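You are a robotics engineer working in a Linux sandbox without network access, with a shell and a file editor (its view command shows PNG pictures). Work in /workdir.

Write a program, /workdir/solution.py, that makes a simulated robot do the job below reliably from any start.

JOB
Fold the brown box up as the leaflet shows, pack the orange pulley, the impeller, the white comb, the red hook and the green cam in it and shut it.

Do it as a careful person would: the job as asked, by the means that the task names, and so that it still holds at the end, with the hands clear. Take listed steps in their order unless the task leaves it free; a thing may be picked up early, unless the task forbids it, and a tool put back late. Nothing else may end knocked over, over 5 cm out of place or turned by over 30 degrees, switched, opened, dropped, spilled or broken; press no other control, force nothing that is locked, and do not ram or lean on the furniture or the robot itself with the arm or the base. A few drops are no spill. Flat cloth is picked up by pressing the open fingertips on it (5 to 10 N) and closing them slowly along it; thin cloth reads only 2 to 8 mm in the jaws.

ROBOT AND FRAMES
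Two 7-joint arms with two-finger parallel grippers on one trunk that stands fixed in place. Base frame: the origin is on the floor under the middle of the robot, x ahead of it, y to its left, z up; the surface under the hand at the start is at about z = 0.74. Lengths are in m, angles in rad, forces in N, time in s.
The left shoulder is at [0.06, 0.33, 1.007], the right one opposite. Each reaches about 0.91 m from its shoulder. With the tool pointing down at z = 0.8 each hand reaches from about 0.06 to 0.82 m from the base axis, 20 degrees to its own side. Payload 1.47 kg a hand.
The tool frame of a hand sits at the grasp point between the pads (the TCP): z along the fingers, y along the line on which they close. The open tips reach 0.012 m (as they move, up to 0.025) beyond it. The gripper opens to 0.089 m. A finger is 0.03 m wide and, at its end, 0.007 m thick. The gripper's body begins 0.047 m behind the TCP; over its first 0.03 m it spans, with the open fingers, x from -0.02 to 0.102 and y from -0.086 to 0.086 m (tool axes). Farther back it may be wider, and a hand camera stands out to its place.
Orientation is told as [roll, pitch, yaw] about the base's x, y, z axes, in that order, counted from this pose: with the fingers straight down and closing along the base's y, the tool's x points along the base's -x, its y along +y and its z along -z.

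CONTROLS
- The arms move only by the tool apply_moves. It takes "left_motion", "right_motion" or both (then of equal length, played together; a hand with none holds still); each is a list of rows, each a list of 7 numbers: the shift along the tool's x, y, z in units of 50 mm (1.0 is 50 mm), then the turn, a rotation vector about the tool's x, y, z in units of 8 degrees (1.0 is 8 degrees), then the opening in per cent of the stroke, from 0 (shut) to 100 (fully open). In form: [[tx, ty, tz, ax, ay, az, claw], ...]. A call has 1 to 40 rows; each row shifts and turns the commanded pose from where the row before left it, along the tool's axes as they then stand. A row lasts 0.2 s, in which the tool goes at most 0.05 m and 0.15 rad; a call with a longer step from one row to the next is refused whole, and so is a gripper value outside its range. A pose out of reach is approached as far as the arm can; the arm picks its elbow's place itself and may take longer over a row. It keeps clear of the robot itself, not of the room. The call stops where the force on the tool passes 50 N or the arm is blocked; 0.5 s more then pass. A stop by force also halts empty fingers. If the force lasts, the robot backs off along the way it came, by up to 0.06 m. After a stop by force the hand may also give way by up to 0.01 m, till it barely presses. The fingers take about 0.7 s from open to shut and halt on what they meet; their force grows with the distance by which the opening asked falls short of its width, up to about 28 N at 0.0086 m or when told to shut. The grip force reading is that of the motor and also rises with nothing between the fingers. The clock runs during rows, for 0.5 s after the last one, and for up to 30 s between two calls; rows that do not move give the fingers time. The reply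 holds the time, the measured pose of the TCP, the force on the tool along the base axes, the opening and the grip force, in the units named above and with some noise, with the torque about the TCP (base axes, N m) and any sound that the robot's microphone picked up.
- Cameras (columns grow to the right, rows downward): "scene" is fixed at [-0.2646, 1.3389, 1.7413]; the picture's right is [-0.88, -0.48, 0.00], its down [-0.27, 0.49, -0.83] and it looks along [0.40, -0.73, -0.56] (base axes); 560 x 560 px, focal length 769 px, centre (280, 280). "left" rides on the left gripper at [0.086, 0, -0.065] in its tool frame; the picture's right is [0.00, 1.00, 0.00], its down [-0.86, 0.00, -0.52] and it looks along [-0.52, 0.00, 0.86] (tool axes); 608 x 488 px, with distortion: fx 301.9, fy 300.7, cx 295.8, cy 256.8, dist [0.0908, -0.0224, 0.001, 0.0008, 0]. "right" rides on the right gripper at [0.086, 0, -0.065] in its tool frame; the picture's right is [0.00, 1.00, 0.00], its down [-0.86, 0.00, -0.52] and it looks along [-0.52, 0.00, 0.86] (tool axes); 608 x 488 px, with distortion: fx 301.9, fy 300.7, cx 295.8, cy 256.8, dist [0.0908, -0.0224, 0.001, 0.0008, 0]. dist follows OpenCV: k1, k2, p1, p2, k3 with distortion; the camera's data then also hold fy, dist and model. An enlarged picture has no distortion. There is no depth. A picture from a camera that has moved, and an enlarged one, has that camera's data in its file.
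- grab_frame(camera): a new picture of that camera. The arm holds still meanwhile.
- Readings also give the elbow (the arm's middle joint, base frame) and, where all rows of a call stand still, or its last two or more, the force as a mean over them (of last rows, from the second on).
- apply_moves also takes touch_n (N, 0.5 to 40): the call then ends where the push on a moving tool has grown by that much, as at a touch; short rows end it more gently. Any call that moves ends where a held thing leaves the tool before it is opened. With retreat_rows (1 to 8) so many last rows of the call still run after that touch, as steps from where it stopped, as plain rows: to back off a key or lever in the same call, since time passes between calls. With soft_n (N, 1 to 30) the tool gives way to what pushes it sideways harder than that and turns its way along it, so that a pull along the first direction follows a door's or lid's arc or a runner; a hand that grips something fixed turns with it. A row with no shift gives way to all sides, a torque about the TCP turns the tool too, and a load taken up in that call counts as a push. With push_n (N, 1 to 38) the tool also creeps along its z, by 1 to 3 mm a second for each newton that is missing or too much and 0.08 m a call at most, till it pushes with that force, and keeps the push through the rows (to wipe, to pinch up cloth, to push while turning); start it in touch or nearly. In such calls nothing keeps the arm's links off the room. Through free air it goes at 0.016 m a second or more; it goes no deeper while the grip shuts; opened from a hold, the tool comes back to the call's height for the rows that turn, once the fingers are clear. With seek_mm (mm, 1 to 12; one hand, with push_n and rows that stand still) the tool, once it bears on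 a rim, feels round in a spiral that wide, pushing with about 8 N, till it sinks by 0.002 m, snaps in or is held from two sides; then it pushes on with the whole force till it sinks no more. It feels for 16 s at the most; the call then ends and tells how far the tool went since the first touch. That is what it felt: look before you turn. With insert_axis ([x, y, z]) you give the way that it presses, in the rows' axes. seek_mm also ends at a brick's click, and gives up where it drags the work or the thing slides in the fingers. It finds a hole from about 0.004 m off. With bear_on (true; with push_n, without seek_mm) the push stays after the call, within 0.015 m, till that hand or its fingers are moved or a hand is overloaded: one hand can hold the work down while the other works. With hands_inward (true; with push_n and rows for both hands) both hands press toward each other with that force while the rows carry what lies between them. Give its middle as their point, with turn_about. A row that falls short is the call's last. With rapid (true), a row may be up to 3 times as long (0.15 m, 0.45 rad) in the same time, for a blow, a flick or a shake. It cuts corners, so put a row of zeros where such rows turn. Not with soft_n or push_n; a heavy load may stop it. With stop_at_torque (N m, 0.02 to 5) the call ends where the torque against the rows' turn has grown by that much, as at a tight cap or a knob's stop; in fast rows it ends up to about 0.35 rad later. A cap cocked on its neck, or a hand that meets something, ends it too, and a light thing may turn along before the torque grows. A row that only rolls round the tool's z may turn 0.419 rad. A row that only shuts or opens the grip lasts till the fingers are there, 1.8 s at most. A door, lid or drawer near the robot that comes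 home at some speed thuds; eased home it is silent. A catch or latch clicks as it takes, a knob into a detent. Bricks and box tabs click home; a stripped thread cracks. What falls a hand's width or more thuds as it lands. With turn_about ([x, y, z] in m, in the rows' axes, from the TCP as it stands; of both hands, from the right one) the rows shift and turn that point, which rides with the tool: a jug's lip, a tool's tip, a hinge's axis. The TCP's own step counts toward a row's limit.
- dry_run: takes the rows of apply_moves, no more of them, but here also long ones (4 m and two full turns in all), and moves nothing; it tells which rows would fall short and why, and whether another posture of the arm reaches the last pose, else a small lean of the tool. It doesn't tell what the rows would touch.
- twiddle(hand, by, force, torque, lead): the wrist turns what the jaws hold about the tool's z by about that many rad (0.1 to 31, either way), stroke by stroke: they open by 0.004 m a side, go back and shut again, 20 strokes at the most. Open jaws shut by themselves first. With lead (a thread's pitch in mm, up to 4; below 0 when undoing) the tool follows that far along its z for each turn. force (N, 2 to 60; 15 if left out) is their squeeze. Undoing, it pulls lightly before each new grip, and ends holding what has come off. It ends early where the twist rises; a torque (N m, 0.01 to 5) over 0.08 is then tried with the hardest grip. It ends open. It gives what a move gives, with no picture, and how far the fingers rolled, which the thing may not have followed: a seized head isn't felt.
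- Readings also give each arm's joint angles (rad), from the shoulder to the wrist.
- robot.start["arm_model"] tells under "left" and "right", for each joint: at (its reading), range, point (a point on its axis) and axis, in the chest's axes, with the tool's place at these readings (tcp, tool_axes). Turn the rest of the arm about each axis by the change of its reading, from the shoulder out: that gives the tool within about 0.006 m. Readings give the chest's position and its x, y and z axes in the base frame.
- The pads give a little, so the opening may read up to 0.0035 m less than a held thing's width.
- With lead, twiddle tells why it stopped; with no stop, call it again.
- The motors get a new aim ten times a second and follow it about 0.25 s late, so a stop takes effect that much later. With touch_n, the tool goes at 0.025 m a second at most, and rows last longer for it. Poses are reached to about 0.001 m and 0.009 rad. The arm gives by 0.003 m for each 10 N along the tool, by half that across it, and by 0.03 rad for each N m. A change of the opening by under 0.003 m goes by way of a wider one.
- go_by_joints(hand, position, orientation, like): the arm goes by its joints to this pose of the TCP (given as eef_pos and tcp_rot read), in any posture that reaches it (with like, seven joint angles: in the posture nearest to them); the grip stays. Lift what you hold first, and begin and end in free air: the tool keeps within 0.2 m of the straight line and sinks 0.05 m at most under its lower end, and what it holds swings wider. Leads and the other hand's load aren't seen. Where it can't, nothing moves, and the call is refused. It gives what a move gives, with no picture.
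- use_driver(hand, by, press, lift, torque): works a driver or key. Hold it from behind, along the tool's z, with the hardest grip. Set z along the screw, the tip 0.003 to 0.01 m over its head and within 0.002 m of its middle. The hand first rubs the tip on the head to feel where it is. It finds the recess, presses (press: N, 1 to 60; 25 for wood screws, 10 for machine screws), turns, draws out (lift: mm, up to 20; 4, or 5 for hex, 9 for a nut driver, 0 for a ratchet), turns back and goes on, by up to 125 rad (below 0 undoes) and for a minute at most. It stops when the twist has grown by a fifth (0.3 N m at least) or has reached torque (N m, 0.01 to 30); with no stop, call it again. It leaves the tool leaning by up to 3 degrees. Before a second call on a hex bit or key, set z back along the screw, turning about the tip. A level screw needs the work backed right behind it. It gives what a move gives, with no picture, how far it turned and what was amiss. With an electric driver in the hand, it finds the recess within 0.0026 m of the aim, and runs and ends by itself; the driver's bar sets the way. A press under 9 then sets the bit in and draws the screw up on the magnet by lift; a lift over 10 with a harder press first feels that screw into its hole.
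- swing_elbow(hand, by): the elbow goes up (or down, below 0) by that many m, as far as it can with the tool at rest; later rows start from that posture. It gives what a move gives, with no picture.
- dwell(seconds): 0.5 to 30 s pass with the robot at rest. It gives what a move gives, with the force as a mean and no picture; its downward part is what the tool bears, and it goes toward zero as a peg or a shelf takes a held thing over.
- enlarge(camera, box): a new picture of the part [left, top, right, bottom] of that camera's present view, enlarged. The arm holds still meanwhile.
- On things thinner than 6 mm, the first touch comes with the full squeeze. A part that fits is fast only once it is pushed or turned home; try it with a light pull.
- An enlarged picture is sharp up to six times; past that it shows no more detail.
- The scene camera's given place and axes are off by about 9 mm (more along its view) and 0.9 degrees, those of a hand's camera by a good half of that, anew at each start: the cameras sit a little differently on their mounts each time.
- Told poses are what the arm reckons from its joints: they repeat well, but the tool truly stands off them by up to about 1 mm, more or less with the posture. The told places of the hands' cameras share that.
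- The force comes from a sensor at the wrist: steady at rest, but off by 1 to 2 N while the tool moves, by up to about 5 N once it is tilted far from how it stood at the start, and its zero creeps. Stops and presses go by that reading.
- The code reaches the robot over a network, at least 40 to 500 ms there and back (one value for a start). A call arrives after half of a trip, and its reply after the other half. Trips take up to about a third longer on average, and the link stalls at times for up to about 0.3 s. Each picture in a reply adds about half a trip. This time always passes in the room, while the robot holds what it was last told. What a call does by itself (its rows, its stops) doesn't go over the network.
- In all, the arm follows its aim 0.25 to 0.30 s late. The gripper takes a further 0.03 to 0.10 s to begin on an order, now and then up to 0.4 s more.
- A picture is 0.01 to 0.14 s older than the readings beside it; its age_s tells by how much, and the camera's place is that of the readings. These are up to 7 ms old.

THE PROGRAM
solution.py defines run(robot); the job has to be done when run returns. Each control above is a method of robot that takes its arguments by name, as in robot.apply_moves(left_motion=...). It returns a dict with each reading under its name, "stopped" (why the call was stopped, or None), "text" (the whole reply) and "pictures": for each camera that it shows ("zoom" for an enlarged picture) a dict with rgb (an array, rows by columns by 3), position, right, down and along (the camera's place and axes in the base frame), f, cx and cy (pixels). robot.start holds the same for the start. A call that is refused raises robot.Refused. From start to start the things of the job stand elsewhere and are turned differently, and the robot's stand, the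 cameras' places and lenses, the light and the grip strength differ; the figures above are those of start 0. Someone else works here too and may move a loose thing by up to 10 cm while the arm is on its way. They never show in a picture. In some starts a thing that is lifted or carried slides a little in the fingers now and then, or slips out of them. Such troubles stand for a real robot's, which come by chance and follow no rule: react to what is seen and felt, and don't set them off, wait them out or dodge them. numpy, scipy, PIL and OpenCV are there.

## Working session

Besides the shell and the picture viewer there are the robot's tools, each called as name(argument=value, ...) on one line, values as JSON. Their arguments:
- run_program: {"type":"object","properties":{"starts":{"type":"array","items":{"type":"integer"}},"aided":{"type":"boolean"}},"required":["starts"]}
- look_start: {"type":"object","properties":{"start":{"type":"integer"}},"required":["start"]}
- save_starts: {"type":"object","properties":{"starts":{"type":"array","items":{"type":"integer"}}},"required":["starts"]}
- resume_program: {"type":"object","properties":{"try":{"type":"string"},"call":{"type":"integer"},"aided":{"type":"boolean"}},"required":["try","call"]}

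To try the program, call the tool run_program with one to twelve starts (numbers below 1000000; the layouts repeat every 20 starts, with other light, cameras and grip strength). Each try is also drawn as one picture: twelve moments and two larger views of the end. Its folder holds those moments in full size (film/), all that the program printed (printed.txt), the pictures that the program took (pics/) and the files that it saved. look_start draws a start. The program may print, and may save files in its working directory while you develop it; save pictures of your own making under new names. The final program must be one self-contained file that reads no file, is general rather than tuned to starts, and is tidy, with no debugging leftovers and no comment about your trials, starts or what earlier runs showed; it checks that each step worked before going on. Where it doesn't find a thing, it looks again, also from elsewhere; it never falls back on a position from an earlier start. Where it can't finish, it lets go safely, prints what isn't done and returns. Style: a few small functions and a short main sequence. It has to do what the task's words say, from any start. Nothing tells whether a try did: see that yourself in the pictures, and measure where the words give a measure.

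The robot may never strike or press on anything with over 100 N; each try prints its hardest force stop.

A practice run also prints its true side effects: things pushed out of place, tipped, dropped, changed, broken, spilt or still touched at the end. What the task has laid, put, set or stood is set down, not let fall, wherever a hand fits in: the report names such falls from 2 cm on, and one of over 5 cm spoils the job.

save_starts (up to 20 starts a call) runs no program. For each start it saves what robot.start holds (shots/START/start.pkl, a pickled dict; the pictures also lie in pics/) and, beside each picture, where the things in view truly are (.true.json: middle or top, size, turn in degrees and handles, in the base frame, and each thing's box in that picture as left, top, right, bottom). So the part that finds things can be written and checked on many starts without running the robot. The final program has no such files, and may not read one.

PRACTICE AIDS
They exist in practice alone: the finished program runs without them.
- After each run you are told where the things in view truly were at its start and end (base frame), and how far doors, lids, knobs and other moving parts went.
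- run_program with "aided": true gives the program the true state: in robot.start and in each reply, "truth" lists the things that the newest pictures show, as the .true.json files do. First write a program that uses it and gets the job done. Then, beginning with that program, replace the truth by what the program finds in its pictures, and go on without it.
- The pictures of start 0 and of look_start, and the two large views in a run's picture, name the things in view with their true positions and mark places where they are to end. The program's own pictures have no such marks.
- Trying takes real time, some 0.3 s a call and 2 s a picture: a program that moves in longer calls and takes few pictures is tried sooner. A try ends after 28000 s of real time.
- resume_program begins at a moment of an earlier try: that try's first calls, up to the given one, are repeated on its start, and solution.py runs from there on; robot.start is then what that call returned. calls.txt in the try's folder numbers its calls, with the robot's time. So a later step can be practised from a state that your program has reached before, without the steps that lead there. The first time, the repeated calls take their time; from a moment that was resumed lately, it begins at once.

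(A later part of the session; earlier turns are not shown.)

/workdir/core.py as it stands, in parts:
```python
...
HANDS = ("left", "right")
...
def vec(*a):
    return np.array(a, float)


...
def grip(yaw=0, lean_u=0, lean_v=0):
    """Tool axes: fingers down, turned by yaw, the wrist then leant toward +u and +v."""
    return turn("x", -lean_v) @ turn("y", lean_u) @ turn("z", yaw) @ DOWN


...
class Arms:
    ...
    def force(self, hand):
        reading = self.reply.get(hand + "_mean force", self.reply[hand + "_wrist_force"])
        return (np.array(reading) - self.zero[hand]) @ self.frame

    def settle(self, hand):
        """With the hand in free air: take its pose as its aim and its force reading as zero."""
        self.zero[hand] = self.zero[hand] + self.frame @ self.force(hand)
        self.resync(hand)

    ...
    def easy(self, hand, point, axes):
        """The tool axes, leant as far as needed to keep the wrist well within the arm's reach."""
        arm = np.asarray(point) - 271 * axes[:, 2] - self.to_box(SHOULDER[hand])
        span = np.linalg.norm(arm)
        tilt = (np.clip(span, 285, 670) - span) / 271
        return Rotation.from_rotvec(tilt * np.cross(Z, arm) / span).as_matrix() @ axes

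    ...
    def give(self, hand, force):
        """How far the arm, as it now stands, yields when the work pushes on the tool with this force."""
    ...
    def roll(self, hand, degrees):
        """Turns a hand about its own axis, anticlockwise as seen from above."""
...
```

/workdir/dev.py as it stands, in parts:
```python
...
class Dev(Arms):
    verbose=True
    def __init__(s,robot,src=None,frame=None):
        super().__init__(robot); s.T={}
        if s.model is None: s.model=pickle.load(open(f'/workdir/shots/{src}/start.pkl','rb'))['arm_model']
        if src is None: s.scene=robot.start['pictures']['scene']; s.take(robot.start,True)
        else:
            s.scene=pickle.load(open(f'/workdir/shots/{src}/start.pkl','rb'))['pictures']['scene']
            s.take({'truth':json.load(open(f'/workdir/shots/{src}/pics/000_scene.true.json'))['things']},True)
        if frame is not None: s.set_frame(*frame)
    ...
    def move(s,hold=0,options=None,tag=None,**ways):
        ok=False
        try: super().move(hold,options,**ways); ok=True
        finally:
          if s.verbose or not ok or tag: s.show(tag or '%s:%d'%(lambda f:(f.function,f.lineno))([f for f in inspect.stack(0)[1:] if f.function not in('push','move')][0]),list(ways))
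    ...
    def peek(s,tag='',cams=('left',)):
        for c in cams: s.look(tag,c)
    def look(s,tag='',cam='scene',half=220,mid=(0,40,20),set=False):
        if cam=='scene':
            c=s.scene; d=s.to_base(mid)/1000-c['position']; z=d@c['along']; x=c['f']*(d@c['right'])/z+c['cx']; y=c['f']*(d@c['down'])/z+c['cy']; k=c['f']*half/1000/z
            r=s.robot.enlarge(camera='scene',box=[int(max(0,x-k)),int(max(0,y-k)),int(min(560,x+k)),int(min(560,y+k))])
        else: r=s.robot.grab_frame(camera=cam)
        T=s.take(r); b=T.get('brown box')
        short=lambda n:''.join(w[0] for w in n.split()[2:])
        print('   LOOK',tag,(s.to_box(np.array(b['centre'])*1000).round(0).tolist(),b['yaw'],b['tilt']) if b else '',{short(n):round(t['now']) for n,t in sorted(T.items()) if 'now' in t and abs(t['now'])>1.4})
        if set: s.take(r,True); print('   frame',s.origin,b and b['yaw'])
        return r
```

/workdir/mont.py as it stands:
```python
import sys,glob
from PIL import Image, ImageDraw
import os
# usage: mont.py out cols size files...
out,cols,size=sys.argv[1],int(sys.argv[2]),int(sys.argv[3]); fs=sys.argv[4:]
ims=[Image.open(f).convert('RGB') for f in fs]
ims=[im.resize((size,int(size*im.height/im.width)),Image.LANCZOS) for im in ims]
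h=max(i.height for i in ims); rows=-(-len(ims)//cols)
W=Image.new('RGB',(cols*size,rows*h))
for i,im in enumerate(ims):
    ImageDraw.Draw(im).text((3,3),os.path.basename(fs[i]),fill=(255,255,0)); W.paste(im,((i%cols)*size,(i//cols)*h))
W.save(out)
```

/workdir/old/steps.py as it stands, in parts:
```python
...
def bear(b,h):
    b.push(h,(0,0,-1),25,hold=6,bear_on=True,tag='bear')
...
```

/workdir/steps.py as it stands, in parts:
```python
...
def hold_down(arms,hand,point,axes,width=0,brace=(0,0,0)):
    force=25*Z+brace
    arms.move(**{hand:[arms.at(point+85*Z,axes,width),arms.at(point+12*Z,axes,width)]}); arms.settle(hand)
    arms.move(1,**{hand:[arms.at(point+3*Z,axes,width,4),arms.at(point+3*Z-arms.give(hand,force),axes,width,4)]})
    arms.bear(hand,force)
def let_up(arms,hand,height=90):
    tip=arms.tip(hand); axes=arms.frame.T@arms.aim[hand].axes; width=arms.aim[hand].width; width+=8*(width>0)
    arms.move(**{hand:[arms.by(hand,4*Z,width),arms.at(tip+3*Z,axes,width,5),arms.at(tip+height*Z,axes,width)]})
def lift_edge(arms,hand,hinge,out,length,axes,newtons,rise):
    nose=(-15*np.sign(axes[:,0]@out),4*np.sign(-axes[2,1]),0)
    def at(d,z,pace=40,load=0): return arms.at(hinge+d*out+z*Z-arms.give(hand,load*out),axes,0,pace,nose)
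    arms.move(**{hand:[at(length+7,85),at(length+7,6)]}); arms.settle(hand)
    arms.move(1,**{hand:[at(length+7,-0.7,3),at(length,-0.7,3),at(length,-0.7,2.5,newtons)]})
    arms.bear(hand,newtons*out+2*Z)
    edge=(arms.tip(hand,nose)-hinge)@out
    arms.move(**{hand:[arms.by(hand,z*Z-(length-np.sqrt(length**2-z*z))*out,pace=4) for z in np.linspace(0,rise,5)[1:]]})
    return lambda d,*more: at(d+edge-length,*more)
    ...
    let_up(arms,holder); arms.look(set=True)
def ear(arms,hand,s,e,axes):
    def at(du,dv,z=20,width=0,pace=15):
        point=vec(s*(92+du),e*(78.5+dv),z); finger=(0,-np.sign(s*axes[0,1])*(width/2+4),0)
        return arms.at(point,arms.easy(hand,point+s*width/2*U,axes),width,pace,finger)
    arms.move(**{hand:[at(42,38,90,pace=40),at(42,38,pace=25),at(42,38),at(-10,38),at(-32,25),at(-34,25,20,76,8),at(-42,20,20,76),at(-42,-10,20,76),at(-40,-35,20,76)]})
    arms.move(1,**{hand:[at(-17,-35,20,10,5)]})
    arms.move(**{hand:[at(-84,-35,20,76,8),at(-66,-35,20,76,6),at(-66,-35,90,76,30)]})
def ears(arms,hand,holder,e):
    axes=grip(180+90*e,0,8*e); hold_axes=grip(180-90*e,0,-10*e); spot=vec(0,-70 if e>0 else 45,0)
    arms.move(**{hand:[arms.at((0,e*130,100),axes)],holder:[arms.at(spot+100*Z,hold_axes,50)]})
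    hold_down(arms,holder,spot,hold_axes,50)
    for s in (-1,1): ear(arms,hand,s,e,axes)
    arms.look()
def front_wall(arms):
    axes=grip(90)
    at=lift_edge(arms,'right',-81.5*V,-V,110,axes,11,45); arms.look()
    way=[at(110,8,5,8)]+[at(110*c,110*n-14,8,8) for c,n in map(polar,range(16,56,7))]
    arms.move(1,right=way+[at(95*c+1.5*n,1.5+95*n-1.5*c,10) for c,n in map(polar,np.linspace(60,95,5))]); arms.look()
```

```bash
cd /workdir && python3 - <<'E'
s=open('steps.py').read()
a=s.index('def lift_edge'); b=s.index('def ear(')
s=s[:a]+'''def press_edge(arms,hand,hinge,out,length,axes,newtons):
    """Sets a shut hand on the table and presses it against a flap's edge; gives a maker of way points."""
    nose=(-15*np.sign(axes[:,0]@out),4*np.sign(-axes[2,1]),0); slack=0
    def at(d,z,pace=40,load=0): return arms.at(hinge+(d+slack)*out+z*Z-arms.give(hand,load*out),axes,0,pace,nose)
    arms.move(**{hand:[at(length+7,85),at(length+7,6)]}); arms.settle(hand)
    arms.move(1,**{hand:[at(length+7,-0.7,3),at(length,-0.7,3),at(length,-0.7,2.5,newtons)]})
    arms.bear(hand,newtons*out+2*Z)
    slack=(arms.aim[hand].tcp-at(length,0,0,newtons).tcp)@arms.frame@out
    return at
def fold_side(arms,s,top=148):
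    out=s*U; hand,holder=HANDS[::s]
    hold_down(arms,holder,-45*out,grip(90-90*s,0,-25*s),0,-4*out)
    at=press_edge(arms,hand,86.5*out,out,53,grip(90+90*s,0,15*s),13)
    way=[at(53*c,53*n,4,13) for c,n in map(polar,(8,16,24,32))]+[at(61,28,8),at(61,1,15),at(53,1,5,10)]
    way+=[at(53*c,53*n-10,6,10) for c,n in map(polar,range(20,56,7))]
    arms.move(1,**{hand:way+[at(42*c+1.5*n,42*n-1.5*c,10,6) for c,n in map(polar,np.linspace(70,top,8))]})
    arms.move(**{hand:[at(-15,50,15),at(10,90,20)]})
    let_up(arms,holder); arms.look(set=True)
'''+s[b:]
a=s.index('def front_wall')
s=s[:a]+'''def front_wall(arms):
    at=press_edge(arms,'right',-81.5*V,-V,110,grip(90),11)
    way=[at(np.sqrt(r*r-z*z),z,4,load) for z,r,load in [(11,109.7,10),(22,109,8),(33,108.5,6),(45,108,5),(57,107,4),(68,106,4)]]
    arms.move(right=way); arms.peek()
    for d,z in [(70,76),(50,78),(25,78),(3,78)]:
        arms.move(right=[at(d,z,6,3)]); arms.peek((d,z))
def jaws(arms,a,b,pace=6):
    gap=vec(0,*b)-vec(0,*a); width=np.linalg.norm(gap); lean=np.degrees(np.arctan2(gap[2],gap[1]))
    return arms.at(vec(0,*a)+gap/2,grip(180,0,-lean),width,pace)
def roll_wall(arms):
    for a,b in [((-89,72),(-88,73)),((-88,40),(-48,80)),((-86,35),(-40,58)),((-86,30),(-45,36)),((-86,25),(-58,25))]:
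        arms.move(right=[jaws(arms,a,b)]); arms.peek((a,b))
    arms.move(2,right=[arms.at((0,-80,25),grip(180),12,4),arms.at((0,-80,25),grip(180),0,4)]); arms.peek()
    arms.move(right=[arms.at((0,-80,25),grip(180),30,4),arms.at((0,-80,100),grip(180),30)]); arms.peek()
'''
open('steps.py','w').write(s)
E
cat > solution.py <<'E'
import sys; sys.path.insert(0,'/workdir')
from dev import *
from steps import *
def run(robot):
    a=Dev(robot,10,(399,181,1)); a.settle('right')
    a.move(right=[a.at((0,-215,100),grip(90))])
    front_wall(a); roll_wall(a)
    a.look(half=130,mid=(0,-50,50))
E
```

```text
(no output)
```

resume_program(try="runs/026_start10", call=52, aided=true)

```text
start 10: the program ran to its end; ended at 157 s after 28 calls; force stops 0; side effects: order box is still touched; picture: runs/028_start10/film.png
truly, at the start (base frame, m): brown box middle [0.4, 0.18, 0.741], turned 1.0 degrees; orange pulley middle [0.331, -0.085, 0.748], turned 23.0 degrees; brown box inside top [0.4, 0.182, 0.743], turned 1.0 degrees; impeller middle [0.444, -0.093, 0.748], turned 101.0 degrees; white comb middle [0.584, 0.038, 0.748], turned -97.0 degrees; red hook middle [0.455, -0.177, 0.748], turned 105.0 degrees; green cam middle [0.368, -0.194, 0.748], turned -44.0 degrees; brown box right side middle [0.513, 0.182, 0.741], turned to -0.0 degrees (shut 90.0, open 0.0); brown box right back ear middle [0.511, 0.29, 0.741], turned to 0.0 degrees (shut 90.0, open 0.0); brown box back wall middle [0.398, 0.288, 0.741], turned to -0.0 degrees (shut 90.0, open 0.0); yellow plug middle [0.434, -0.276, 0.745], turned -90.0 degrees; brown box right front ear middle [0.516, 0.075, 0.741], turned to -0.0 degrees (shut 90.0, open 0.0); brown box right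 lid wing middle [0.498, 0.397, 0.741], turned to 0.0 degrees (shut 90.0, open 0.0); brown box front wall middle [0.403, 0.072, 0.741], turned to -0.0 degrees (shut 90.0, open 0.0); yellow plug middle [0.434, -0.324, 0.745], turned -90.0 degrees; brown box lid middle [0.396, 0.391, 0.741], turned to 0.0 degrees (shut 90.0, open 0.0)
truly, at the end (base frame, m): brown box middle [0.399, 0.181, 0.741], turned 1.0 degrees; orange pulley middle [0.331, -0.085, 0.748], turned 23.0 degrees; brown box inside top [0.399, 0.183, 0.743], turned 1.0 degrees; impeller middle [0.444, -0.093, 0.748], turned 101.0 degrees; red hook middle [0.455, -0.177, 0.748], turned 105.0 degrees; green cam middle [0.368, -0.194, 0.748], turned -44.0 degrees; brown box back wall middle [0.397, 0.289, 0.741], turned to 0.2 degrees (shut 90.0, open 0.0); brown box left back ear middle [0.33, 0.258, 0.776], turned to 89.9 degrees (shut 90.0, open 0.0); brown box right back ear middle [0.465, 0.261, 0.776], turned to 90.3 degrees (shut 90.0, open 0.0); brown box inner wall middle [0.402, 0.059, 0.79], turned to 1.5 degrees (shut 90.0, open 0.0); brown box left side middle [0.304, 0.179, 0.767], turned to 70.8 degrees (shut 90.0, open 0.0); brown box right side middle [0.495, 0.183, 0.767], turned to 70.9 degrees (shut 90.0, open 0.0); brown box left front ear middle [0.333, 0.102, 0.776], turned to 90.1 degrees (shut 90.0, open 0.0); brown box right front ear middle [0.468, 0.106, 0.776], turned to 93.1 degrees (shut 90.0, open 0.0); brown box wall top middle [0.402, 0.05, 0.762], turned to 86.6 degrees (shut 90.0, open 0.0); brown box front wall middle [0.402, 0.074, 0.75], turned to 18.8 degrees (shut 90.0, open 0.0)
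truly, parts that move: brown box right side turns from 90 (shut) to 0 (open) degrees: -0 at the start, -0 to 72.2 on the way, 70.9 at the end; brown box right back ear turns from 90 (shut) to 0 (open) degrees: 0 at the start, 0 to 90.4 on the way, 90.3 at the end; brown box back wall turns from 90 (shut) to 0 (open) degrees: -0 at the start, -0 to 0.2 on the way, 0.2 at the end; brown box right front ear turns from 90 (shut) to 0 (open) degrees: -0 at the start, -0 to 101.3 on the way, 93.1 at the end; brown box right lid wing turns from 90 (shut) to 0 (open) degrees: 0 at the start, 0 to 0 on the way, 0 at the end; brown box front wall turns from 90 (shut) to 0 (open) degrees: -0 at the start, -0 to 42.6 on the way, 18.8 at the end; brown box lid turns from 90 (shut) to 0 (open) degrees: 0 at the start, 0 to 0 on the way, 0 at the end; brown box left back ear turns from 90 (shut) to 0 (open) degrees: 89.9 at the start, 89.9 to 89.9 on the way, 89.9 at the end
.2 0.3) e(1 -7 0) F(-1 -12 5)
[133.8] front_wall:44 R(-0.6 -178.6 69.1) e(-0 -3 1) F(1 -6 2)
   LOOK  ([0.0, 0.0, 1.0], 1.0, 0) {'fw': 24, 'iw': 14, 'lbe': 90, 'lfe': 90, 'ls': 72, 'rbe': 90, 'rs': 72, 'wt': 19}
[135.4] front_wall:46 R(-0.5 -166.6 77.6) e(-0 -2 1) F(0 -4 2)
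   LOOK (70, 76) ([0.0, 0.0, 1.0], 1.0, 0) {'fw': 26, 'iw': 14, 'lbe': 90, 'lfe': 90, 'ls': 72, 'rbe': 90, 'rs': 72, 'wt': 29}
[137.2] front_wall:46 R(-1.0 -146.5 78.8) e(-1 -2 1) F(1 -3 1)
   LOOK (50, 78) ([0.0, 0.0, 1.0], 1.0, 0) {'fw': 25, 'iw': 14, 'lbe': 90, 'lfe': 90, 'ls': 72, 'rbe': 90, 'rs': 72, 'wt': 52}
[139.2] front_wall:46 R(-1.5 -120.6 78.7) e(-1 -1 0) F(1 -3 0)
   LOOK (25, 78) ([0.0, 0.0, 1.0], 1.0, 0) {'fw': 30, 'iw': 12, 'lbe': 90, 'lfe': 90, 'ls': 72, 'rbe': 90, 'rfe': 93, 'wt': 74}
[141.1] front_wall:46 R(-1.6 -97.4 78.9) e(-1 0 1) F(0 -2 1)
   LOOK (3, 78) ([0.0, 0.0, 1.0], 1.0, 0) {'fw': 43, 'iw': 11, 'lbe': 90, 'lfe': 90, 'ls': 72, 'rbe': 90, 'rfe': 93, 'wt': 81}
[144.7] roll_wall:52 R(-0.8 -88.7 73.5) e(-1 -0 1) F(-0 -1 1)
   LOOK ((-89, 72), (-88, 73)) ([0.0, 0.0, 1.0], 1.0, 0) {'fw': 26, 'iw': 8, 'lbe': 90, 'lfe': 90, 'ls': 72, 'rbe': 90, 'rfe': 93, 'wt': 96}
[146.7] roll_wall:52 R(-0.4 -69.0 61.1) e(-1 -1 1) F(1 -1 1) w56.4
   LOOK ((-88, 40), (-48, 80)) ([0.0, 0.0, 1.0], 1.0, 0) {'fw': 16, 'iw': 8, 'lbe': 90, 'lfe': 93, 'ls': 72, 'rbe': 90, 'rfe': 93, 'wt': 130}
[148.2] roll_wall:52 R(-0.5 -63.2 47.1) e(-1 -0 1) F(-1 -1 2) w51.3
   LOOK ((-86, 35), (-40, 58)) ([0.0, 0.0, 1.0], 1.0, 0) {'fw': 16, 'iw': 8, 'lbe': 90, 'lfe': 97, 'ls': 72, 'rbe': 90, 'rfe': 97, 'wt': 136}
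[149.8] roll_wall:52 R(-0.6 -65.6 34.0) e(-1 -0 1) F(-1 -0 1) w40.8
   LOOK ((-86, 30), (-45, 36)) ([0.0, 0.0, 1.0], 1.0, 0) {'fw': 13, 'iw': 8, 'lbe': 90, 'lfe': 98, 'ls': 72, 'rbe': 90, 'rfe': 98, 'wt': 141}
[151.2] roll_wall:52 R(-0.4 -71.9 26.5) e(-1 0 2) F(-1 0 2) w27.5
   LOOK ((-86, 25), (-58, 25)) ([0.0, 0.0, 1.0], 1.0, 0) {'fw': 12, 'iw': 7, 'lbe': 90, 'lfe': 100, 'ls': 72, 'rbe': 90, 'rfe': 100, 'wt': 147}
[154.0] roll_wall:53 R(0.2 -79.6 26.9) e(0 0 2) F(-0 0 2)
   LOOK  ([0.0, 0.0, 1.0], 1.0, 0) {'fw': 11, 'iw': 7, 'lbe': 90, 'lfe': 101, 'ls': 71, 'rbe': 90, 'rfe': 101, 'wt': 149}
[156.0] roll_wall:54 R(-1.5 -81.0 100.1) e(-2 -1 0) F(0 -0 -0) w30.0
   LOOK  ([0.0, 0.0, 1.0], 1.0, 0) {'iw': 2, 'lbe': 90, 'lfe': 90, 'ls': 71, 'rbe': 90, 'rfe': 93, 'rs': 71, 'wt': 87}
   LOOK  ([0.0, 0.0, 1.0], 1.0, 0) {'iw': 2, 'lbe': 90, 'lfe': 90, 'ls': 71, 'rbe': 90, 'rfe': 93, 'rs': 71, 'wt': 87}
```

```bash
cd /workdir && python3 - <<'E'
s=open('steps.py').read()
a=s.index('def front_wall')
s=s[:a]+'''def front_wall(arms):
    at=press_edge(arms,'right',-81.5*V,-V,110,grip(90),11)
    way=[at(np.sqrt(r*r-z*z),z,4,load) for z,r,load in [(11,109.7,10),(22,109,8),(33,108.5,6),(45,108,5),(57,107,4),(68,106,4)]]
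    arms.move(right=way+[at(70,76,6,3),at(52,74,6,3)]); arms.peek()
    arms.move(right=[at(54,14,8,3)]); arms.peek()
    arms.move(right=[at(54*c,54*n-10,6,7) for c,n in map(polar,range(28,57,7))]); arms.peek()
    arms.move(right=[at(42*c+1.5*n,42*n-1.5*c,8,6) for c,n in map(polar,(70,80,90))]); arms.peek()
def jaws(arms,a,b,pace=6):
    gap=vec(0,*b)-vec(0,*a); width=np.linalg.norm(gap); lean=np.degrees(np.arctan2(gap[2],gap[1]))
    return arms.at(vec(0,*a)+gap/2,grip(180,0,-lean),width,pace)
def roll_wall(arms):
    for a,b in [((-92,42),(-91.5,42.6)),((-100,48),(-76,80)),((-86,40),(-48,80)),((-84,35),(-40,58)),((-84,30),(-45,36)),((-84,25),(-58,25))]:
        arms.move(right=[jaws(arms,a,b)]); arms.peek((a,b))
    arms.move(2,right=[arms.at((0,-78,25),grip(180),12,4),arms.at((0,-78,25),grip(180),0,4)]); arms.peek()
    arms.move(right=[arms.at((0,-78,25),grip(180),30,4),arms.at((0,-78,100),grip(180),30)]); arms.peek()
'''
open('steps.py','w').write(s)
s=open('dev.py').read()
s=s.replace("if 'now' in t and abs(t['now'])>1.4})","if 'now' in t and abs(t['now'])>1.4 and short(n) not in s.hide})")
s=s.replace("    verbose=True","    verbose=True; hide=()")
s=s.replace("{short(n):round(t['now']) for n,t in","' '.join(short(n)+str(round(t['now'])) for n,t in").replace("not in s.hide})","not in s.hide))")
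open('dev.py','w').write(s)
E
```

```text
(no output)
```

resume_program(try="runs/026_start10", call=52, aided=true)

```text
start 10: the program crashed; ended at 160 s after 26 calls; force stops 0; side effects: order box is still touched; order box inner is still touched; picture: runs/029_start10/film.png
truly, at the start (base frame, m): brown box middle [0.4, 0.18, 0.741], turned 1.0 degrees; orange pulley middle [0.331, -0.085, 0.748], turned 23.0 degrees; brown box inside top [0.4, 0.182, 0.743], turned 1.0 degrees; impeller middle [0.444, -0.093, 0.748], turned 101.0 degrees; white comb middle [0.584, 0.038, 0.748], turned -97.0 degrees; red hook middle [0.455, -0.177, 0.748], turned 105.0 degrees; green cam middle [0.368, -0.194, 0.748], turned -44.0 degrees; brown box right side middle [0.513, 0.182, 0.741], turned to -0.0 degrees (shut 90.0, open 0.0); brown box right back ear middle [0.511, 0.29, 0.741], turned to 0.0 degrees (shut 90.0, open 0.0); brown box back wall middle [0.398, 0.288, 0.741], turned to -0.0 degrees (shut 90.0, open 0.0); yellow plug middle [0.434, -0.276, 0.745], turned -90.0 degrees; brown box right front ear middle [0.516, 0.075, 0.741], turned to -0.0 degrees (shut 90.0, open 0.0); brown box right lid wing middle [0.498, 0.397, 0.741], turned to 0.0 degrees (shut 90.0, open 0.0); brown box front wall middle [0.403, 0.072, 0.741], turned to -0.0 degrees (shut 90.0, open 0.0); yellow plug middle [0.434, -0.324, 0.745], turned -90.0 degrees; brown box lid middle [0.396, 0.391, 0.741], turned to 0.0 degrees (shut 90.0, open 0.0)
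truly, at the end (base frame, m): brown box middle [0.401, 0.182, 0.741], turned 1.0 degrees; orange pulley middle [0.331, -0.085, 0.748], turned 23.0 degrees; brown box inside top [0.401, 0.184, 0.743], turned 1.0 degrees; impeller middle [0.444, -0.093, 0.748], turned 101.0 degrees; red hook middle [0.455, -0.177, 0.748], turned 105.0 degrees; green cam middle [0.368, -0.194, 0.748], turned -44.0 degrees; brown box inner wall middle [0.404, 0.089, 0.807], turned to 20.4 degrees (shut 90.0, open 0.0); brown box wall top middle [0.404, 0.068, 0.786], turned to 65.5 degrees (shut 90.0, open 0.0); brown box back wall middle [0.399, 0.29, 0.742], turned to 0.1 degrees (shut 90.0, open 0.0); brown box front wall middle [0.404, 0.084, 0.762], turned to 50.5 degrees (shut 90.0, open 0.0); brown box left back ear middle [0.333, 0.259, 0.776], turned to 89.9 degrees (shut 90.0, open 0.0); brown box right back ear middle [0.466, 0.262, 0.776], turned to 90.3 degrees (shut 90.0, open 0.0); brown box left front ear middle [0.337, 0.103, 0.776], turned to 90.3 degrees (shut 90.0, open 0.0); brown box right front ear middle [0.47, 0.107, 0.776], turned to 93.2 degrees (shut 90.0, open 0.0); brown box left side middle [0.307, 0.18, 0.767], turned to 72.3 degrees (shut 90.0, open 0.0); brown box right side middle [0.496, 0.184, 0.767], turned to 72.2 degrees (shut 90.0, open 0.0)
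truly, parts that move: brown box right side turns from 90 (shut) to 0 (open) degrees: -0 at the start, -0 to 72.2 on the way, 72.2 at the end; brown box right back ear turns from 90 (shut) to 0 (open) degrees: 0 at the start, 0 to 90.4 on the way, 90.3 at the end; brown box back wall turns from 90 (shut) to 0 (open) degrees: -0 at the start, -0 to 0.4 on the way, 0.1 at the end; brown box right front ear turns from 90 (shut) to 0 (open) degrees: -0 at the start, -0 to 136.4 on the way, 93.2 at the end; brown box right lid wing turns from 90 (shut) to 0 (open) degrees: 0 at the start, 0 to 0 on the way, 0 at the end; brown box front wall turns from 90 (shut) to 0 (open) degrees: -0 at the start, -0 to 93.3 on the way, 50.5 at the end; brown box lid turns from 90 (shut) to 0 (open) degrees: 0 at the start, 0 to 0 on the way, 0 at the end; brown box left back ear turns from 90 (shut) to 0 (open) degrees: 89.9 at the start, 89.9 to 89.9 on the way, 89.9 at the end
w6 lbe90 lfe90 ls72 rbe90 rfe93 wt76
[140.8] front_wall:46 R(1.0 -133.8 38.4) e(2 -11 3) F(-4 -20 14)
   LOOK  ([1.0, 3.0, 1.0], 1.0, 0) fw37 iw2 lbe90 lfe90 ls72 rbe90 rfe93 wt88
[142.6] front_wall:47 R(1.1 -89.6 56.0) e(2 4 13) F(-3 -3 22)
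   LOOK  ([1.0, 3.0, 1.0], 2.0, 0) fw88 iw-4 lbe90 lfe136 ls73 rbe90 rfe136 wt85
[146.2] roll_wall:53 R(-0.6 -92.1 41.9) e(-1 -0 -0) F(-0 -2 -2)
   LOOK ((-92, 42), (-91.5, 42.6)) ([1.0, 3.0, 1.0], 1.0, 0) fw78 lbe90 lfe90 ls72 rbe90 rfe93 wt52
[148.8] roll_wall:53 R(-0.2 -88.3 63.4) e(-0 -0 -1) F(0 -1 -1) w40.0
   LOOK ((-100, 48), (-76, 80)) ([1.0, 3.0, 1.0], 1.0, 0) fw70 lbe90 lfe90 ls72 rbe90 rfe93 wt57
[150.8] roll_wall:53 R(0.3 -68.1 60.0) e(0 -1 -0) F(1 -3 -0) w55.6
   LOOK ((-86, 40), (-48, 80)) ([1.0, 3.0, 1.0], 1.0, 0) fw79 iw3 lbe90 lfe96 ls72 rbe90 rfe96 wt66
[153.1] roll_wall:53 R(0.3 -58.9 52.4) e(0 3 6) F(0 1 6) w50.5
   LOOK ((-84, 35), (-40, 58)) ([1.0, 3.0, 1.0], 1.0, 0) fw90 iw7 lbe90 lfe121 ls79 rbe90 rfe122 wt72
[155.3] roll_wall:53 R(1.0 -55.8 54.3) e(1 8 21) F(-8 -4 32) w42.9
   LOOK ((-84, 30), (-45, 36)) ([1.0, 3.0, 1.0], 1.0, 0) fw93 iw16 lbe90 lfe128 ls83 rbe90 rfe129 wt68
[156.6] roll_wall:53 R(0.7 -56.4 55.7) e(1 13 30) F(-10 -1 43) w38.3
   LOOK ((-84, 25), (-58, 25)) ([1.0, 3.0, 1.0], 2.0, 0) fw93 iw37 lbe90 lfe127 ls84 rbe90 rfe128 wt53
[158.6] roll_wall:54 R(1.0 -57.0 55.7) e(1 19 30) F(-7 11 40) w37.5
   LOOK  ([1.0, 3.0, 1.0], 2.0, 0) fw93 iw38 lbe90 lfe127 ls84 rbe90 rfe128 wt53
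[160.3] roll_wall:55 R(-0.2 -77.8 69.0) e(0 0 0) F(-0 -1 2) w28.4 stopped in row 3 (right hand): the held thing left the tool; the commanded pose is now the measured one
Traceback (most recent call last):
  File "solution.py", line 7, in run
    front_wall(a); roll_wall(a)
                   ~~~~~~~~~^^^
  File "/workdir/steps.py", line 55, in roll_wall
    arms.move(right=[arms.at((0,-78,25),grip(180),30,4),arms.at((0,-78,100),grip(180),30)]); arms.peek()
    ~~~~~~~~~^^^^^^^^^^^^^^^^^^^^^^^^^^^^^^^^^^^^^^^^^^^^^^^^^^^^^^^^^^^^^^^^^^^^^^^^^^^^^^
  File "/workdir/dev.py", line 20, in move
    try: super().move(hold,options,**ways); ok=True
         ~~~~~~~~~~~~^^^^^^^^^^^^^^^^^^^^^
  File "/workdir/core.py", line 112, in move
    raise Snag("a move was cut short")
core.Snag: a move was cut short
```

```bash
cd /workdir && head -8 runs/029_start10/printed.txt | cut -c1-200; ls runs/029_start10/pics | head -40; python3 mont.py pics/a.png 4 400 $(ls runs/029_start10/pics/*left.png | head -12)
```

```text
[124.8] run:6 R(0.2 -214.3 100.7) e(0 1 1) F(-0 -0 0)
[126.2] press_edge:14 R(0.0 -213.3 5.7) e(0 0 -0) F(-0 -0 0)
[128.9] press_edge:15 R(0.7 -207.2 0.3) e(2 -7 0) F(2 -11 4)
[135.2] front_wall:44 R(-0.5 -147.7 74.7) e(-0 -1 0) F(-0 -3 1)
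   LOOK  ([0.0, 0.0, 1.0], 1.0, 0) fw19 iw14 lbe90 lfe90 ls72 rbe90 rs72 wt58
[137.8] front_wall:45 R(-1.0 -150.2 14.9) e(-1 -1 1) F(0 -4 2)
   LOOK  ([0.0, 1.0, 1.0], 1.0, 0) fw9 iw6 lbe90 lfe90 ls72 rbe90 rfe93 wt76
[140.8] front_wall:46 R(1.0 -133.8 38.4) e(2 -11 3) F(-4 -20 14)
079_left.json
079_left.png
082_left.json
082_left.png
084_left.json
084_left.png
086_left.json
086_left.png
089_left.json
089_left.png
091_left.json
091_left.png
093_left.json
093_left.png
095_left.json
095_left.png
098_left.json
098_left.png
100_left.json
100_left.png
102_left.json
102_left.png
```

View /workdir/pics/a.png

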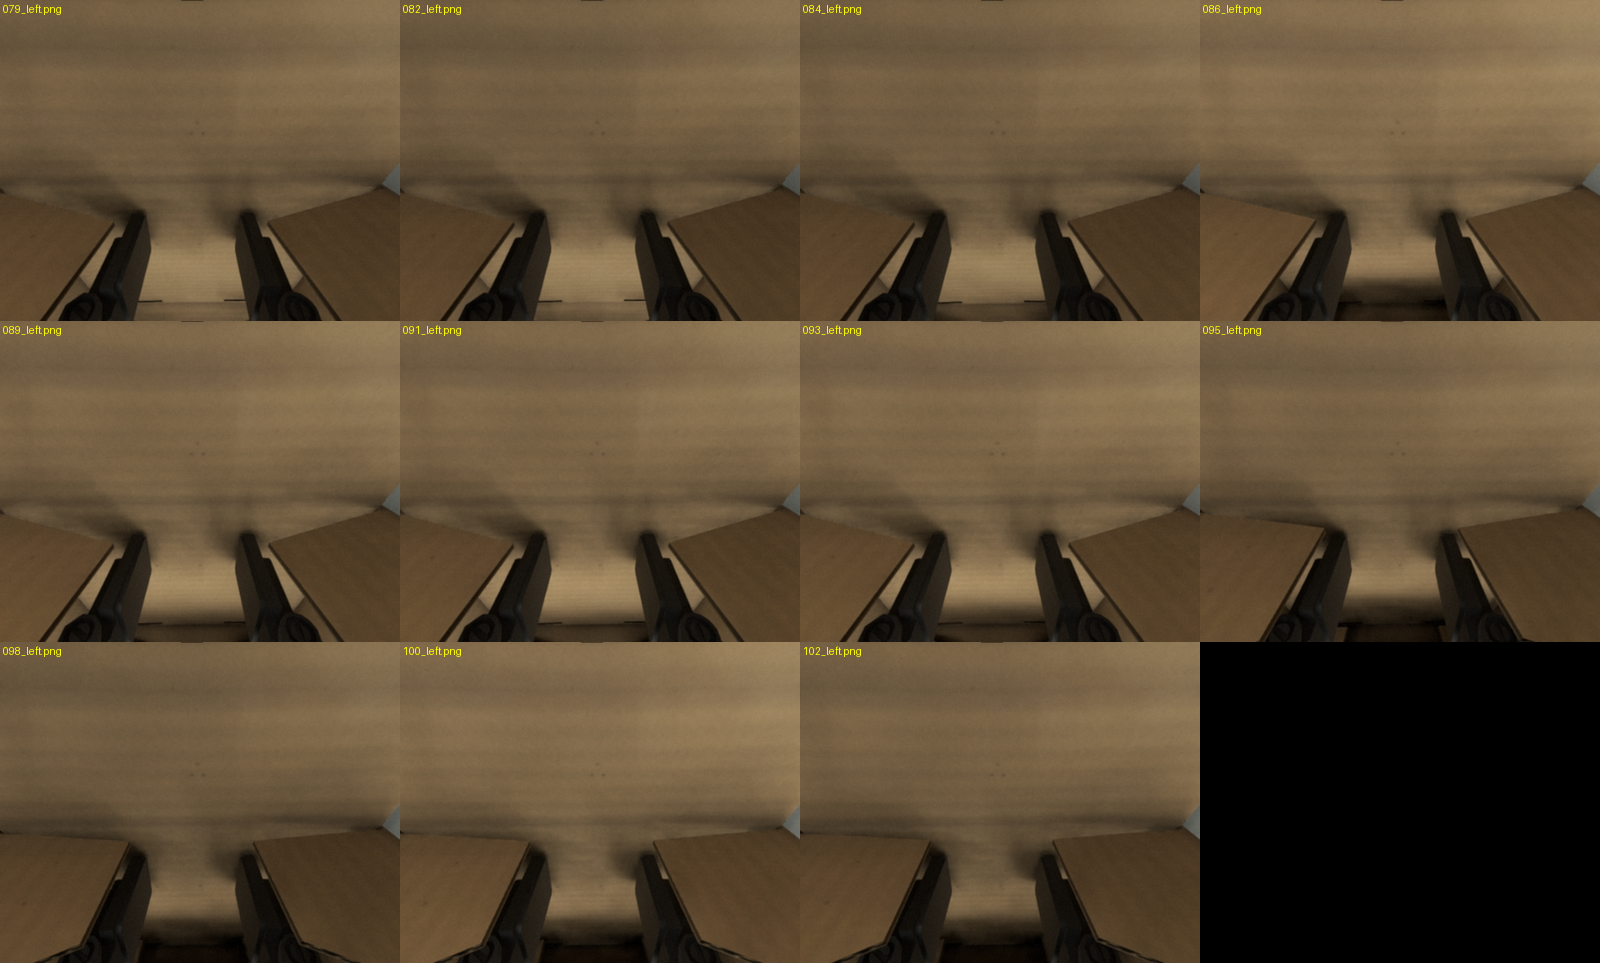

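```bash
cd /workdir
python3 - <<'E'
s=open('steps.py').read()
a=s.index('def ear(')
s=s[:a]+'''def ear(arms,hand,s,e,axes):
    def at(du,dv,z=20,width=0,pace=15):
        point=vec(s*(92+du),e*(78.5+dv),z); finger=(0,-np.sign(s*axes[0,1])*(width/2+4),0)
        return arms.at(point,arms.easy(hand,point+s*width/2*U,axes),width,pace,finger)
    way=[at(42,38,90,pace=40),at(42,38,pace=25),at(42,38),at(-10,38),at(-32,25)]
    if e<0:
        arms.move(**{hand:way+[at(-42,15),at(-42,-2,pace=8),at(-42,-2),at(-42,25),at(-42,25,90,pace=30)]}); return
    arms.move(**{hand:way+[at(-34,25,20,76,8),at(-42,20,20,76),at(-42,-10,20,76),at(-40,-35,20,76)]})
    arms.move(1,**{hand:[at(-17,-35,20,10,5)]})
    arms.move(**{hand:[at(-84,-35,20,76,8),at(-66,-35,20,76,6),at(-66,-35,90,76,30)]})
def ears(arms,hand,holder,e):
    axes=grip(180+90*e,0,8*e); hold_axes=grip(180-90*e,0,-10*e); spot=vec(0,-70 if e>0 else 45,0)
    arms.move(**{hand:[arms.at((0,e*130,100),axes)],holder:[arms.at(spot+100*Z,hold_axes,50)]})
    hold_down(arms,holder,spot,hold_axes,50)
    for s in (-1,1): ear(arms,hand,s,e,axes)
    arms.look()
def front_wall(arms):
    at=press_edge(arms,'right',-81.5*V,-V,110,grip(90),11)
    way=[at(np.sqrt(r*r-z*z),z,4,load) for z,r,load in [(11,109.7,10),(22,109,8),(33,108.5,6),(45,108,5),(57,107,4),(68,106,4),(81,105,4),(90,103,4)]]
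    arms.move(right=way); arms.peek()
    arms.move(right=[at(32,94,4,3)]); arms.peek()
    arms.move(right=[at(80,80,15),at(115,80,15)]); arms.peek()
def jaws(arms,a,b,pace=6):
    gap=vec(0,*b)-vec(0,*a); width=np.linalg.norm(gap); lean=np.degrees(np.arctan2(gap[2],gap[1]))
    return arms.at(vec(0,*a)+gap/2,grip(180,0,-lean),width,pace)
def raise_front(arms):
    def at(d,z,pace=8,load=0): return arms.at(vec(0,-81.5-d,z)-arms.give('right',-load*V),grip(180,0,-45),0,pace,(0,-4,0))
    arms.move(right=[at(115,60,30),at(105,35,15)]); arms.settle('right')
    for w in [at(75,18),at(55,18,8,4)]+[at(42*c+1.5*n,42*n-1.5*c+1.5,8,8) for c,n in map(polar,(35,50,70,90))]:
        arms.move(right=[w]); arms.peek()
def roll_wall(arms):
    for a,b in [((-100,48),(-76,80)),((-86,40),(-48,80)),((-84,35),(-40,58)),((-84,30),(-45,40))]:
        arms.move(right=[jaws(arms,a,b)]); arms.peek((a,b))
'''
open('steps.py','w').write(s)
E
cat > solution.py <<'E'
import sys; sys.path.insert(0,'/workdir')
from dev import *
from steps import *
def run(robot):
    a=Dev(robot,10,(399,181,1)); a.settle('right'); a.hide=('lbe','rbe')
    for s in (-1,1): ear(a,'right',s,-1,grip(90,0,-8))
    a.peek()
    a.move(right=[a.at((0,-215,100),grip(90))])
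    front_wall(a); raise_front(a); roll_wall(a)
    a.look(half=130,mid=(0,-50,50))
E
```

```text
(no output)
```

resume_program(try="runs/026_start10", call=44, aided=true)

```text
start 10: the program ran to its end; ended at 149 s after 34 calls; force stops 0; side effects: order box is still touched; order box inner is still touched; picture: runs/030_start10/film.png
truly, at the start (base frame, m): brown box middle [0.4, 0.18, 0.741], turned 1.0 degrees; orange pulley middle [0.331, -0.085, 0.748], turned 23.0 degrees; brown box inside top [0.4, 0.182, 0.743], turned 1.0 degrees; impeller middle [0.444, -0.093, 0.748], turned 101.0 degrees; white comb middle [0.584, 0.038, 0.748], turned -97.0 degrees; red hook middle [0.455, -0.177, 0.748], turned 105.0 degrees; green cam middle [0.368, -0.194, 0.748], turned -44.0 degrees; brown box right side middle [0.513, 0.182, 0.741], turned to -0.0 degrees (shut 90.0, open 0.0); brown box right back ear middle [0.511, 0.29, 0.741], turned to 0.0 degrees (shut 90.0, open 0.0); brown box back wall middle [0.398, 0.288, 0.741], turned to -0.0 degrees (shut 90.0, open 0.0); yellow plug middle [0.434, -0.276, 0.745], turned -90.0 degrees; brown box right front ear middle [0.516, 0.075, 0.741], turned to -0.0 degrees (shut 90.0, open 0.0); brown box right lid wing middle [0.498, 0.397, 0.741], turned to 0.0 degrees (shut 90.0, open 0.0); brown box front wall middle [0.403, 0.072, 0.741], turned to -0.0 degrees (shut 90.0, open 0.0); yellow plug middle [0.434, -0.324, 0.745], turned -90.0 degrees; brown box lid middle [0.396, 0.391, 0.741], turned to 0.0 degrees (shut 90.0, open 0.0)
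truly, at the end (base frame, m): brown box middle [0.4, 0.183, 0.741], turned 2.0 degrees; orange pulley middle [0.331, -0.085, 0.748], turned 23.0 degrees; brown box inside top [0.4, 0.185, 0.743], turned 2.0 degrees; impeller middle [0.444, -0.093, 0.748], turned 101.0 degrees; white comb middle [0.584, 0.038, 0.748], turned -97.0 degrees; red hook middle [0.455, -0.177, 0.748], turned 105.0 degrees; green cam middle [0.368, -0.194, 0.748], turned -44.0 degrees; brown box wall top middle [0.402, 0.118, 0.792], turned to 87.6 degrees (shut 90.0, open 0.0); brown box front wall middle [0.403, 0.108, 0.767], turned to 103.6 degrees (shut 90.0, open 0.0); brown box inner wall middle [0.402, 0.146, 0.782], turned to 9.6 degrees (shut 90.0, open 0.0); brown box back wall middle [0.397, 0.292, 0.742], turned to 0.3 degrees (shut 90.0, open 0.0); brown box left back ear middle [0.325, 0.26, 0.779], turned to 89.9 degrees (shut 90.0, open 0.0); brown box right back ear middle [0.471, 0.264, 0.779], turned to 90.3 degrees (shut 90.0, open 0.0); brown box left front ear middle [0.311, 0.13, 0.769], turned to 161.7 degrees (shut 90.0, open 0.0); brown box right front ear middle [0.493, 0.136, 0.769], turned to 161.6 degrees (shut 90.0, open 0.0); brown box left side middle [0.302, 0.181, 0.765], turned to 62.2 degrees (shut 90.0, open 0.0)
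truly, parts that move: brown box right side turns from 90 (shut) to 0 (open) degrees: -0 at the start, -0 to 88 on the way, 60.8 at the end; brown box right back ear turns from 90 (shut) to 0 (open) degrees: 0 at the start, -0.6 to 172 on the way, 90.3 at the end; brown box back wall turns from 90 (shut) to 0 (open) degrees: -0 at the start, -1.5 to 0.3 on the way, 0.3 at the end; brown box right front ear turns from 90 (shut) to 0 (open) degrees: -0 at the start, -0.7 to 161.6 on the way, 161.6 at the end; brown box right lid wing turns from 90 (shut) to 0 (open) degrees: 0 at the start, 0 to 0 on the way, 0 at the end; brown box front wall turns from 90 (shut) to 0 (open) degrees: -0 at the start, -0 to 106.8 on the way, 103.6 at the end; brown box lid turns from 90 (shut) to 0 (open) degrees: 0 at the start, -0.1 to 0 on the way, -0.1 at the end; brown box wall top turns from 90 (shut) to 0 (open) degrees: -0 at the start, -0 to 87.6 on the way, 87.6 at the end
[105.3] ear:34 R(-54.0 -103.3 90.8) e(0 0 1) F(-0 0 0)
[111.0] ear:34 R(53.8 -104.5 91.0) e(-0 -1 1) F(0 0 -0)
   LOOK  ([0.0, 0.0, 1.0], 1.0, 0) ls70 rfe57 rs70
[112.8] run:8 R(-0.1 -214.8 100.8) e(-0 0 1) F(0 0 0)
[114.3] press_edge:14 R(-0.3 -214.7 5.7) e(-0 -1 -0) F(0 0 0)
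[117.1] press_edge:15 R(0.3 -207.3 0.7) e(2 -7 0) F(0 -12 2)
[124.0] front_wall:47 R(-0.3 -144.6 92.3) e(0 -0 2) F(-0 -3 1)
   LOOK  ([0.0, 1.0, 1.0], 1.0, 0) fw44 iw13 lfe63 ls64 rs64 wt25
[126.0] front_wall:48 R(-0.8 -127.2 96.0) e(-0 -0 2) F(0 -2 1)
   LOOK  ([0.0, 1.0, 1.0], 1.0, 0) fw57 iw10 lfe71 ls61 rs61 wt23
[128.6] front_wall:49 R(-0.1 -210.6 81.1) e(-0 1 1) F(-0 -0 -0)
   LOOK  ([0.0, 1.0, 1.0], 1.0, 0) fw25 lfe58 ls61 rs61 wt10
[132.6] raise_front:55 R(0.8 -188.7 33.1) e(1 1 1) F(0 -1 -1)
[134.3] raise_front:57 R(-1.1 -159.3 15.6) e(-1 0 0) F(-0 -0 0)
   LOOK  ([0.0, 0.0, 1.0], 1.0, 0) fw25 lfe58 ls61 rs61 wt10
[135.9] raise_front:57 R(-1.2 -138.6 17.4) e(-1 -2 2) F(-2 -6 5)
   LOOK  ([0.0, 0.0, 1.0], 1.0, 0) fw30 iw9 lfe58 ls61 rfe57 wt21
[137.4] raise_front:57 R(1.3 -125.3 29.8) e(3 -11 7) F(-4 -21 18)
   LOOK  ([1.0, 3.0, 1.0], 2.0, 0) fw44 lfe61 ls61 rfe61 wt17
[138.8] raise_front:57 R(2.0 -113.7 37.6) e(3 -6 7) F(-1 -13 16)
   LOOK  ([1.0, 3.0, 1.0], 2.0, 0) fw58 lfe71 ls60 rfe71 wt13
[140.2] raise_front:57 R(1.8 -97.2 44.8) e(3 -2 6) F(2 -5 10)
   LOOK  ([1.0, 3.0, 1.0], 2.0, 0) fw75 lfe81 ls60 rfe81 wt13
[141.6] raise_front:57 R(-1.9 -83.4 40.5) e(-0 -2 -1) F(1 -4 0)
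   LOOK  ([1.0, 3.0, 1.0], 2.0, 0) fw90 lfe92 ls60 rfe92 wt9
[143.4] roll_wall:60 R(-0.6 -87.8 64.3) e(-1 0 0) F(-0 -1 -1) w40.5
   LOOK ((-100, 48), (-76, 80)) ([1.0, 3.0, 1.0], 2.0, 0) fw89 iw2 lfe92 ls60 rfe92 wt12
[145.4] roll_wall:60 R(-0.3 -67.7 61.3) e(-0 -1 1) F(-0 -3 2) w55.9
   LOOK ((-86, 40), (-48, 80)) ([1.0, 3.0, 1.0], 2.0, 0) fw100 iw7 lfe114 ls62 rfe114 wt20
[147.0] roll_wall:60 R(-0.1 -59.2 51.5) e(-0 3 5) F(-1 -1 6) w50.8
   LOOK ((-84, 35), (-40, 58)) ([1.0, 3.0, 1.0], 2.0, 0) fw107 iw13 lfe139 ls62 rfe139 wt42
[148.4] roll_wall:60 R(-0.2 -60.6 40.1) e(-0 4 5) F(-1 2 6) w41.6
   LOOK ((-84, 30), (-45, 40)) ([1.0, 3.0, 1.0], 2.0, 0) fw104 iw10 lfe162 ls62 rfe162 wt87
   LOOK  ([1.0, 2.0, 1.0], 2.0, 0) fw104 iw10 lfe162 ls62 rfe162 wt88
```

```bash
cd /workdir && head -16 runs/030_start10/printed.txt | cut -c1-200
```

```text
[105.3] ear:34 R(-54.0 -103.3 90.8) e(0 0 1) F(-0 0 0)
[111.0] ear:34 R(53.8 -104.5 91.0) e(-0 -1 1) F(0 0 -0)
   LOOK  ([0.0, 0.0, 1.0], 1.0, 0) ls70 rfe57 rs70
[112.8] run:8 R(-0.1 -214.8 100.8) e(-0 0 1) F(0 0 0)
[114.3] press_edge:14 R(-0.3 -214.7 5.7) e(-0 -1 -0) F(0 0 0)
[117.1] press_edge:15 R(0.3 -207.3 0.7) e(2 -7 0) F(0 -12 2)
[124.0] front_wall:47 R(-0.3 -144.6 92.3) e(0 -0 2) F(-0 -3 1)
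   LOOK  ([0.0, 1.0, 1.0], 1.0, 0) fw44 iw13 lfe63 ls64 rs64 wt25
[126.0] front_wall:48 R(-0.8 -127.2 96.0) e(-0 -0 2) F(0 -2 1)
   LOOK  ([0.0, 1.0, 1.0], 1.0, 0) fw57 iw10 lfe71 ls61 rs61 wt23
[128.6] front_wall:49 R(-0.1 -210.6 81.1) e(-0 1 1) F(-0 -0 -0)
   LOOK  ([0.0, 1.0, 1.0], 1.0, 0) fw25 lfe58 ls61 rs61 wt10
[132.6] raise_front:55 R(0.8 -188.7 33.1) e(1 1 1) F(0 -1 -1)
[134.3] raise_front:57 R(-1.1 -159.3 15.6) e(-1 0 0) F(-0 -0 0)
   LOOK  ([0.0, 0.0, 1.0], 1.0, 0) fw25 lfe58 ls61 rs61 wt10
[135.9] raise_front:57 R(-1.2 -138.6 17.4) e(-1 -2 2) F(-2 -6 5)
```

```bash
cd /workdir && cat > solution.py <<'E'
import sys; sys.path.insert(0,'/workdir')
from dev import *
from steps import *
def run(robot):
    a=arms=Dev(robot); a.verbose=False
    a.move(left=[a.at((45,100,200),grip())],right=[a.at((-160,-150,150),grip())]); a.roll('left',180)
    s=-1; out=s*U; hand,holder=HANDS[::s]
    hold_down(arms,holder,-45*out,grip(90-90*s,0,-25*s),0,-4*out)
    at=press_edge(arms,hand,86.5*out,out,53,grip(90+90*s,0,15*s),13)
    way=[at(53*c,53*n,4,13) for c,n in map(polar,(8,16,24,32))]+[at(61,28,8),at(61,1,15),at(53,1,5,10)]
    way+=[at(53*c,53*n-10,6,10) for c,n in map(polar,range(20,56,7))]
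    a.verbose=True
    arms.move(1,**{hand:way+[at(42*c+1.5*n,42*n-1.5*c,10,6) for c,n in map(polar,np.linspace(70,130,6))]}); a.peek(cams=('left',))
    for d,z in [(-34,30),(-38,25),(-42,20),(-44,15),(-46,10),(-47,5),(-48,0),(-48,-5)]:
        a.move(1,right=[at(d,z,4)]); a.peek(cams=('left',))
        if a.force(hand)[2]>36: break
    arms.move(**{hand:[at(-15,50,15),at(10,90,20)]}); a.peek(); a.look()
E
```

```text
(no output)
```

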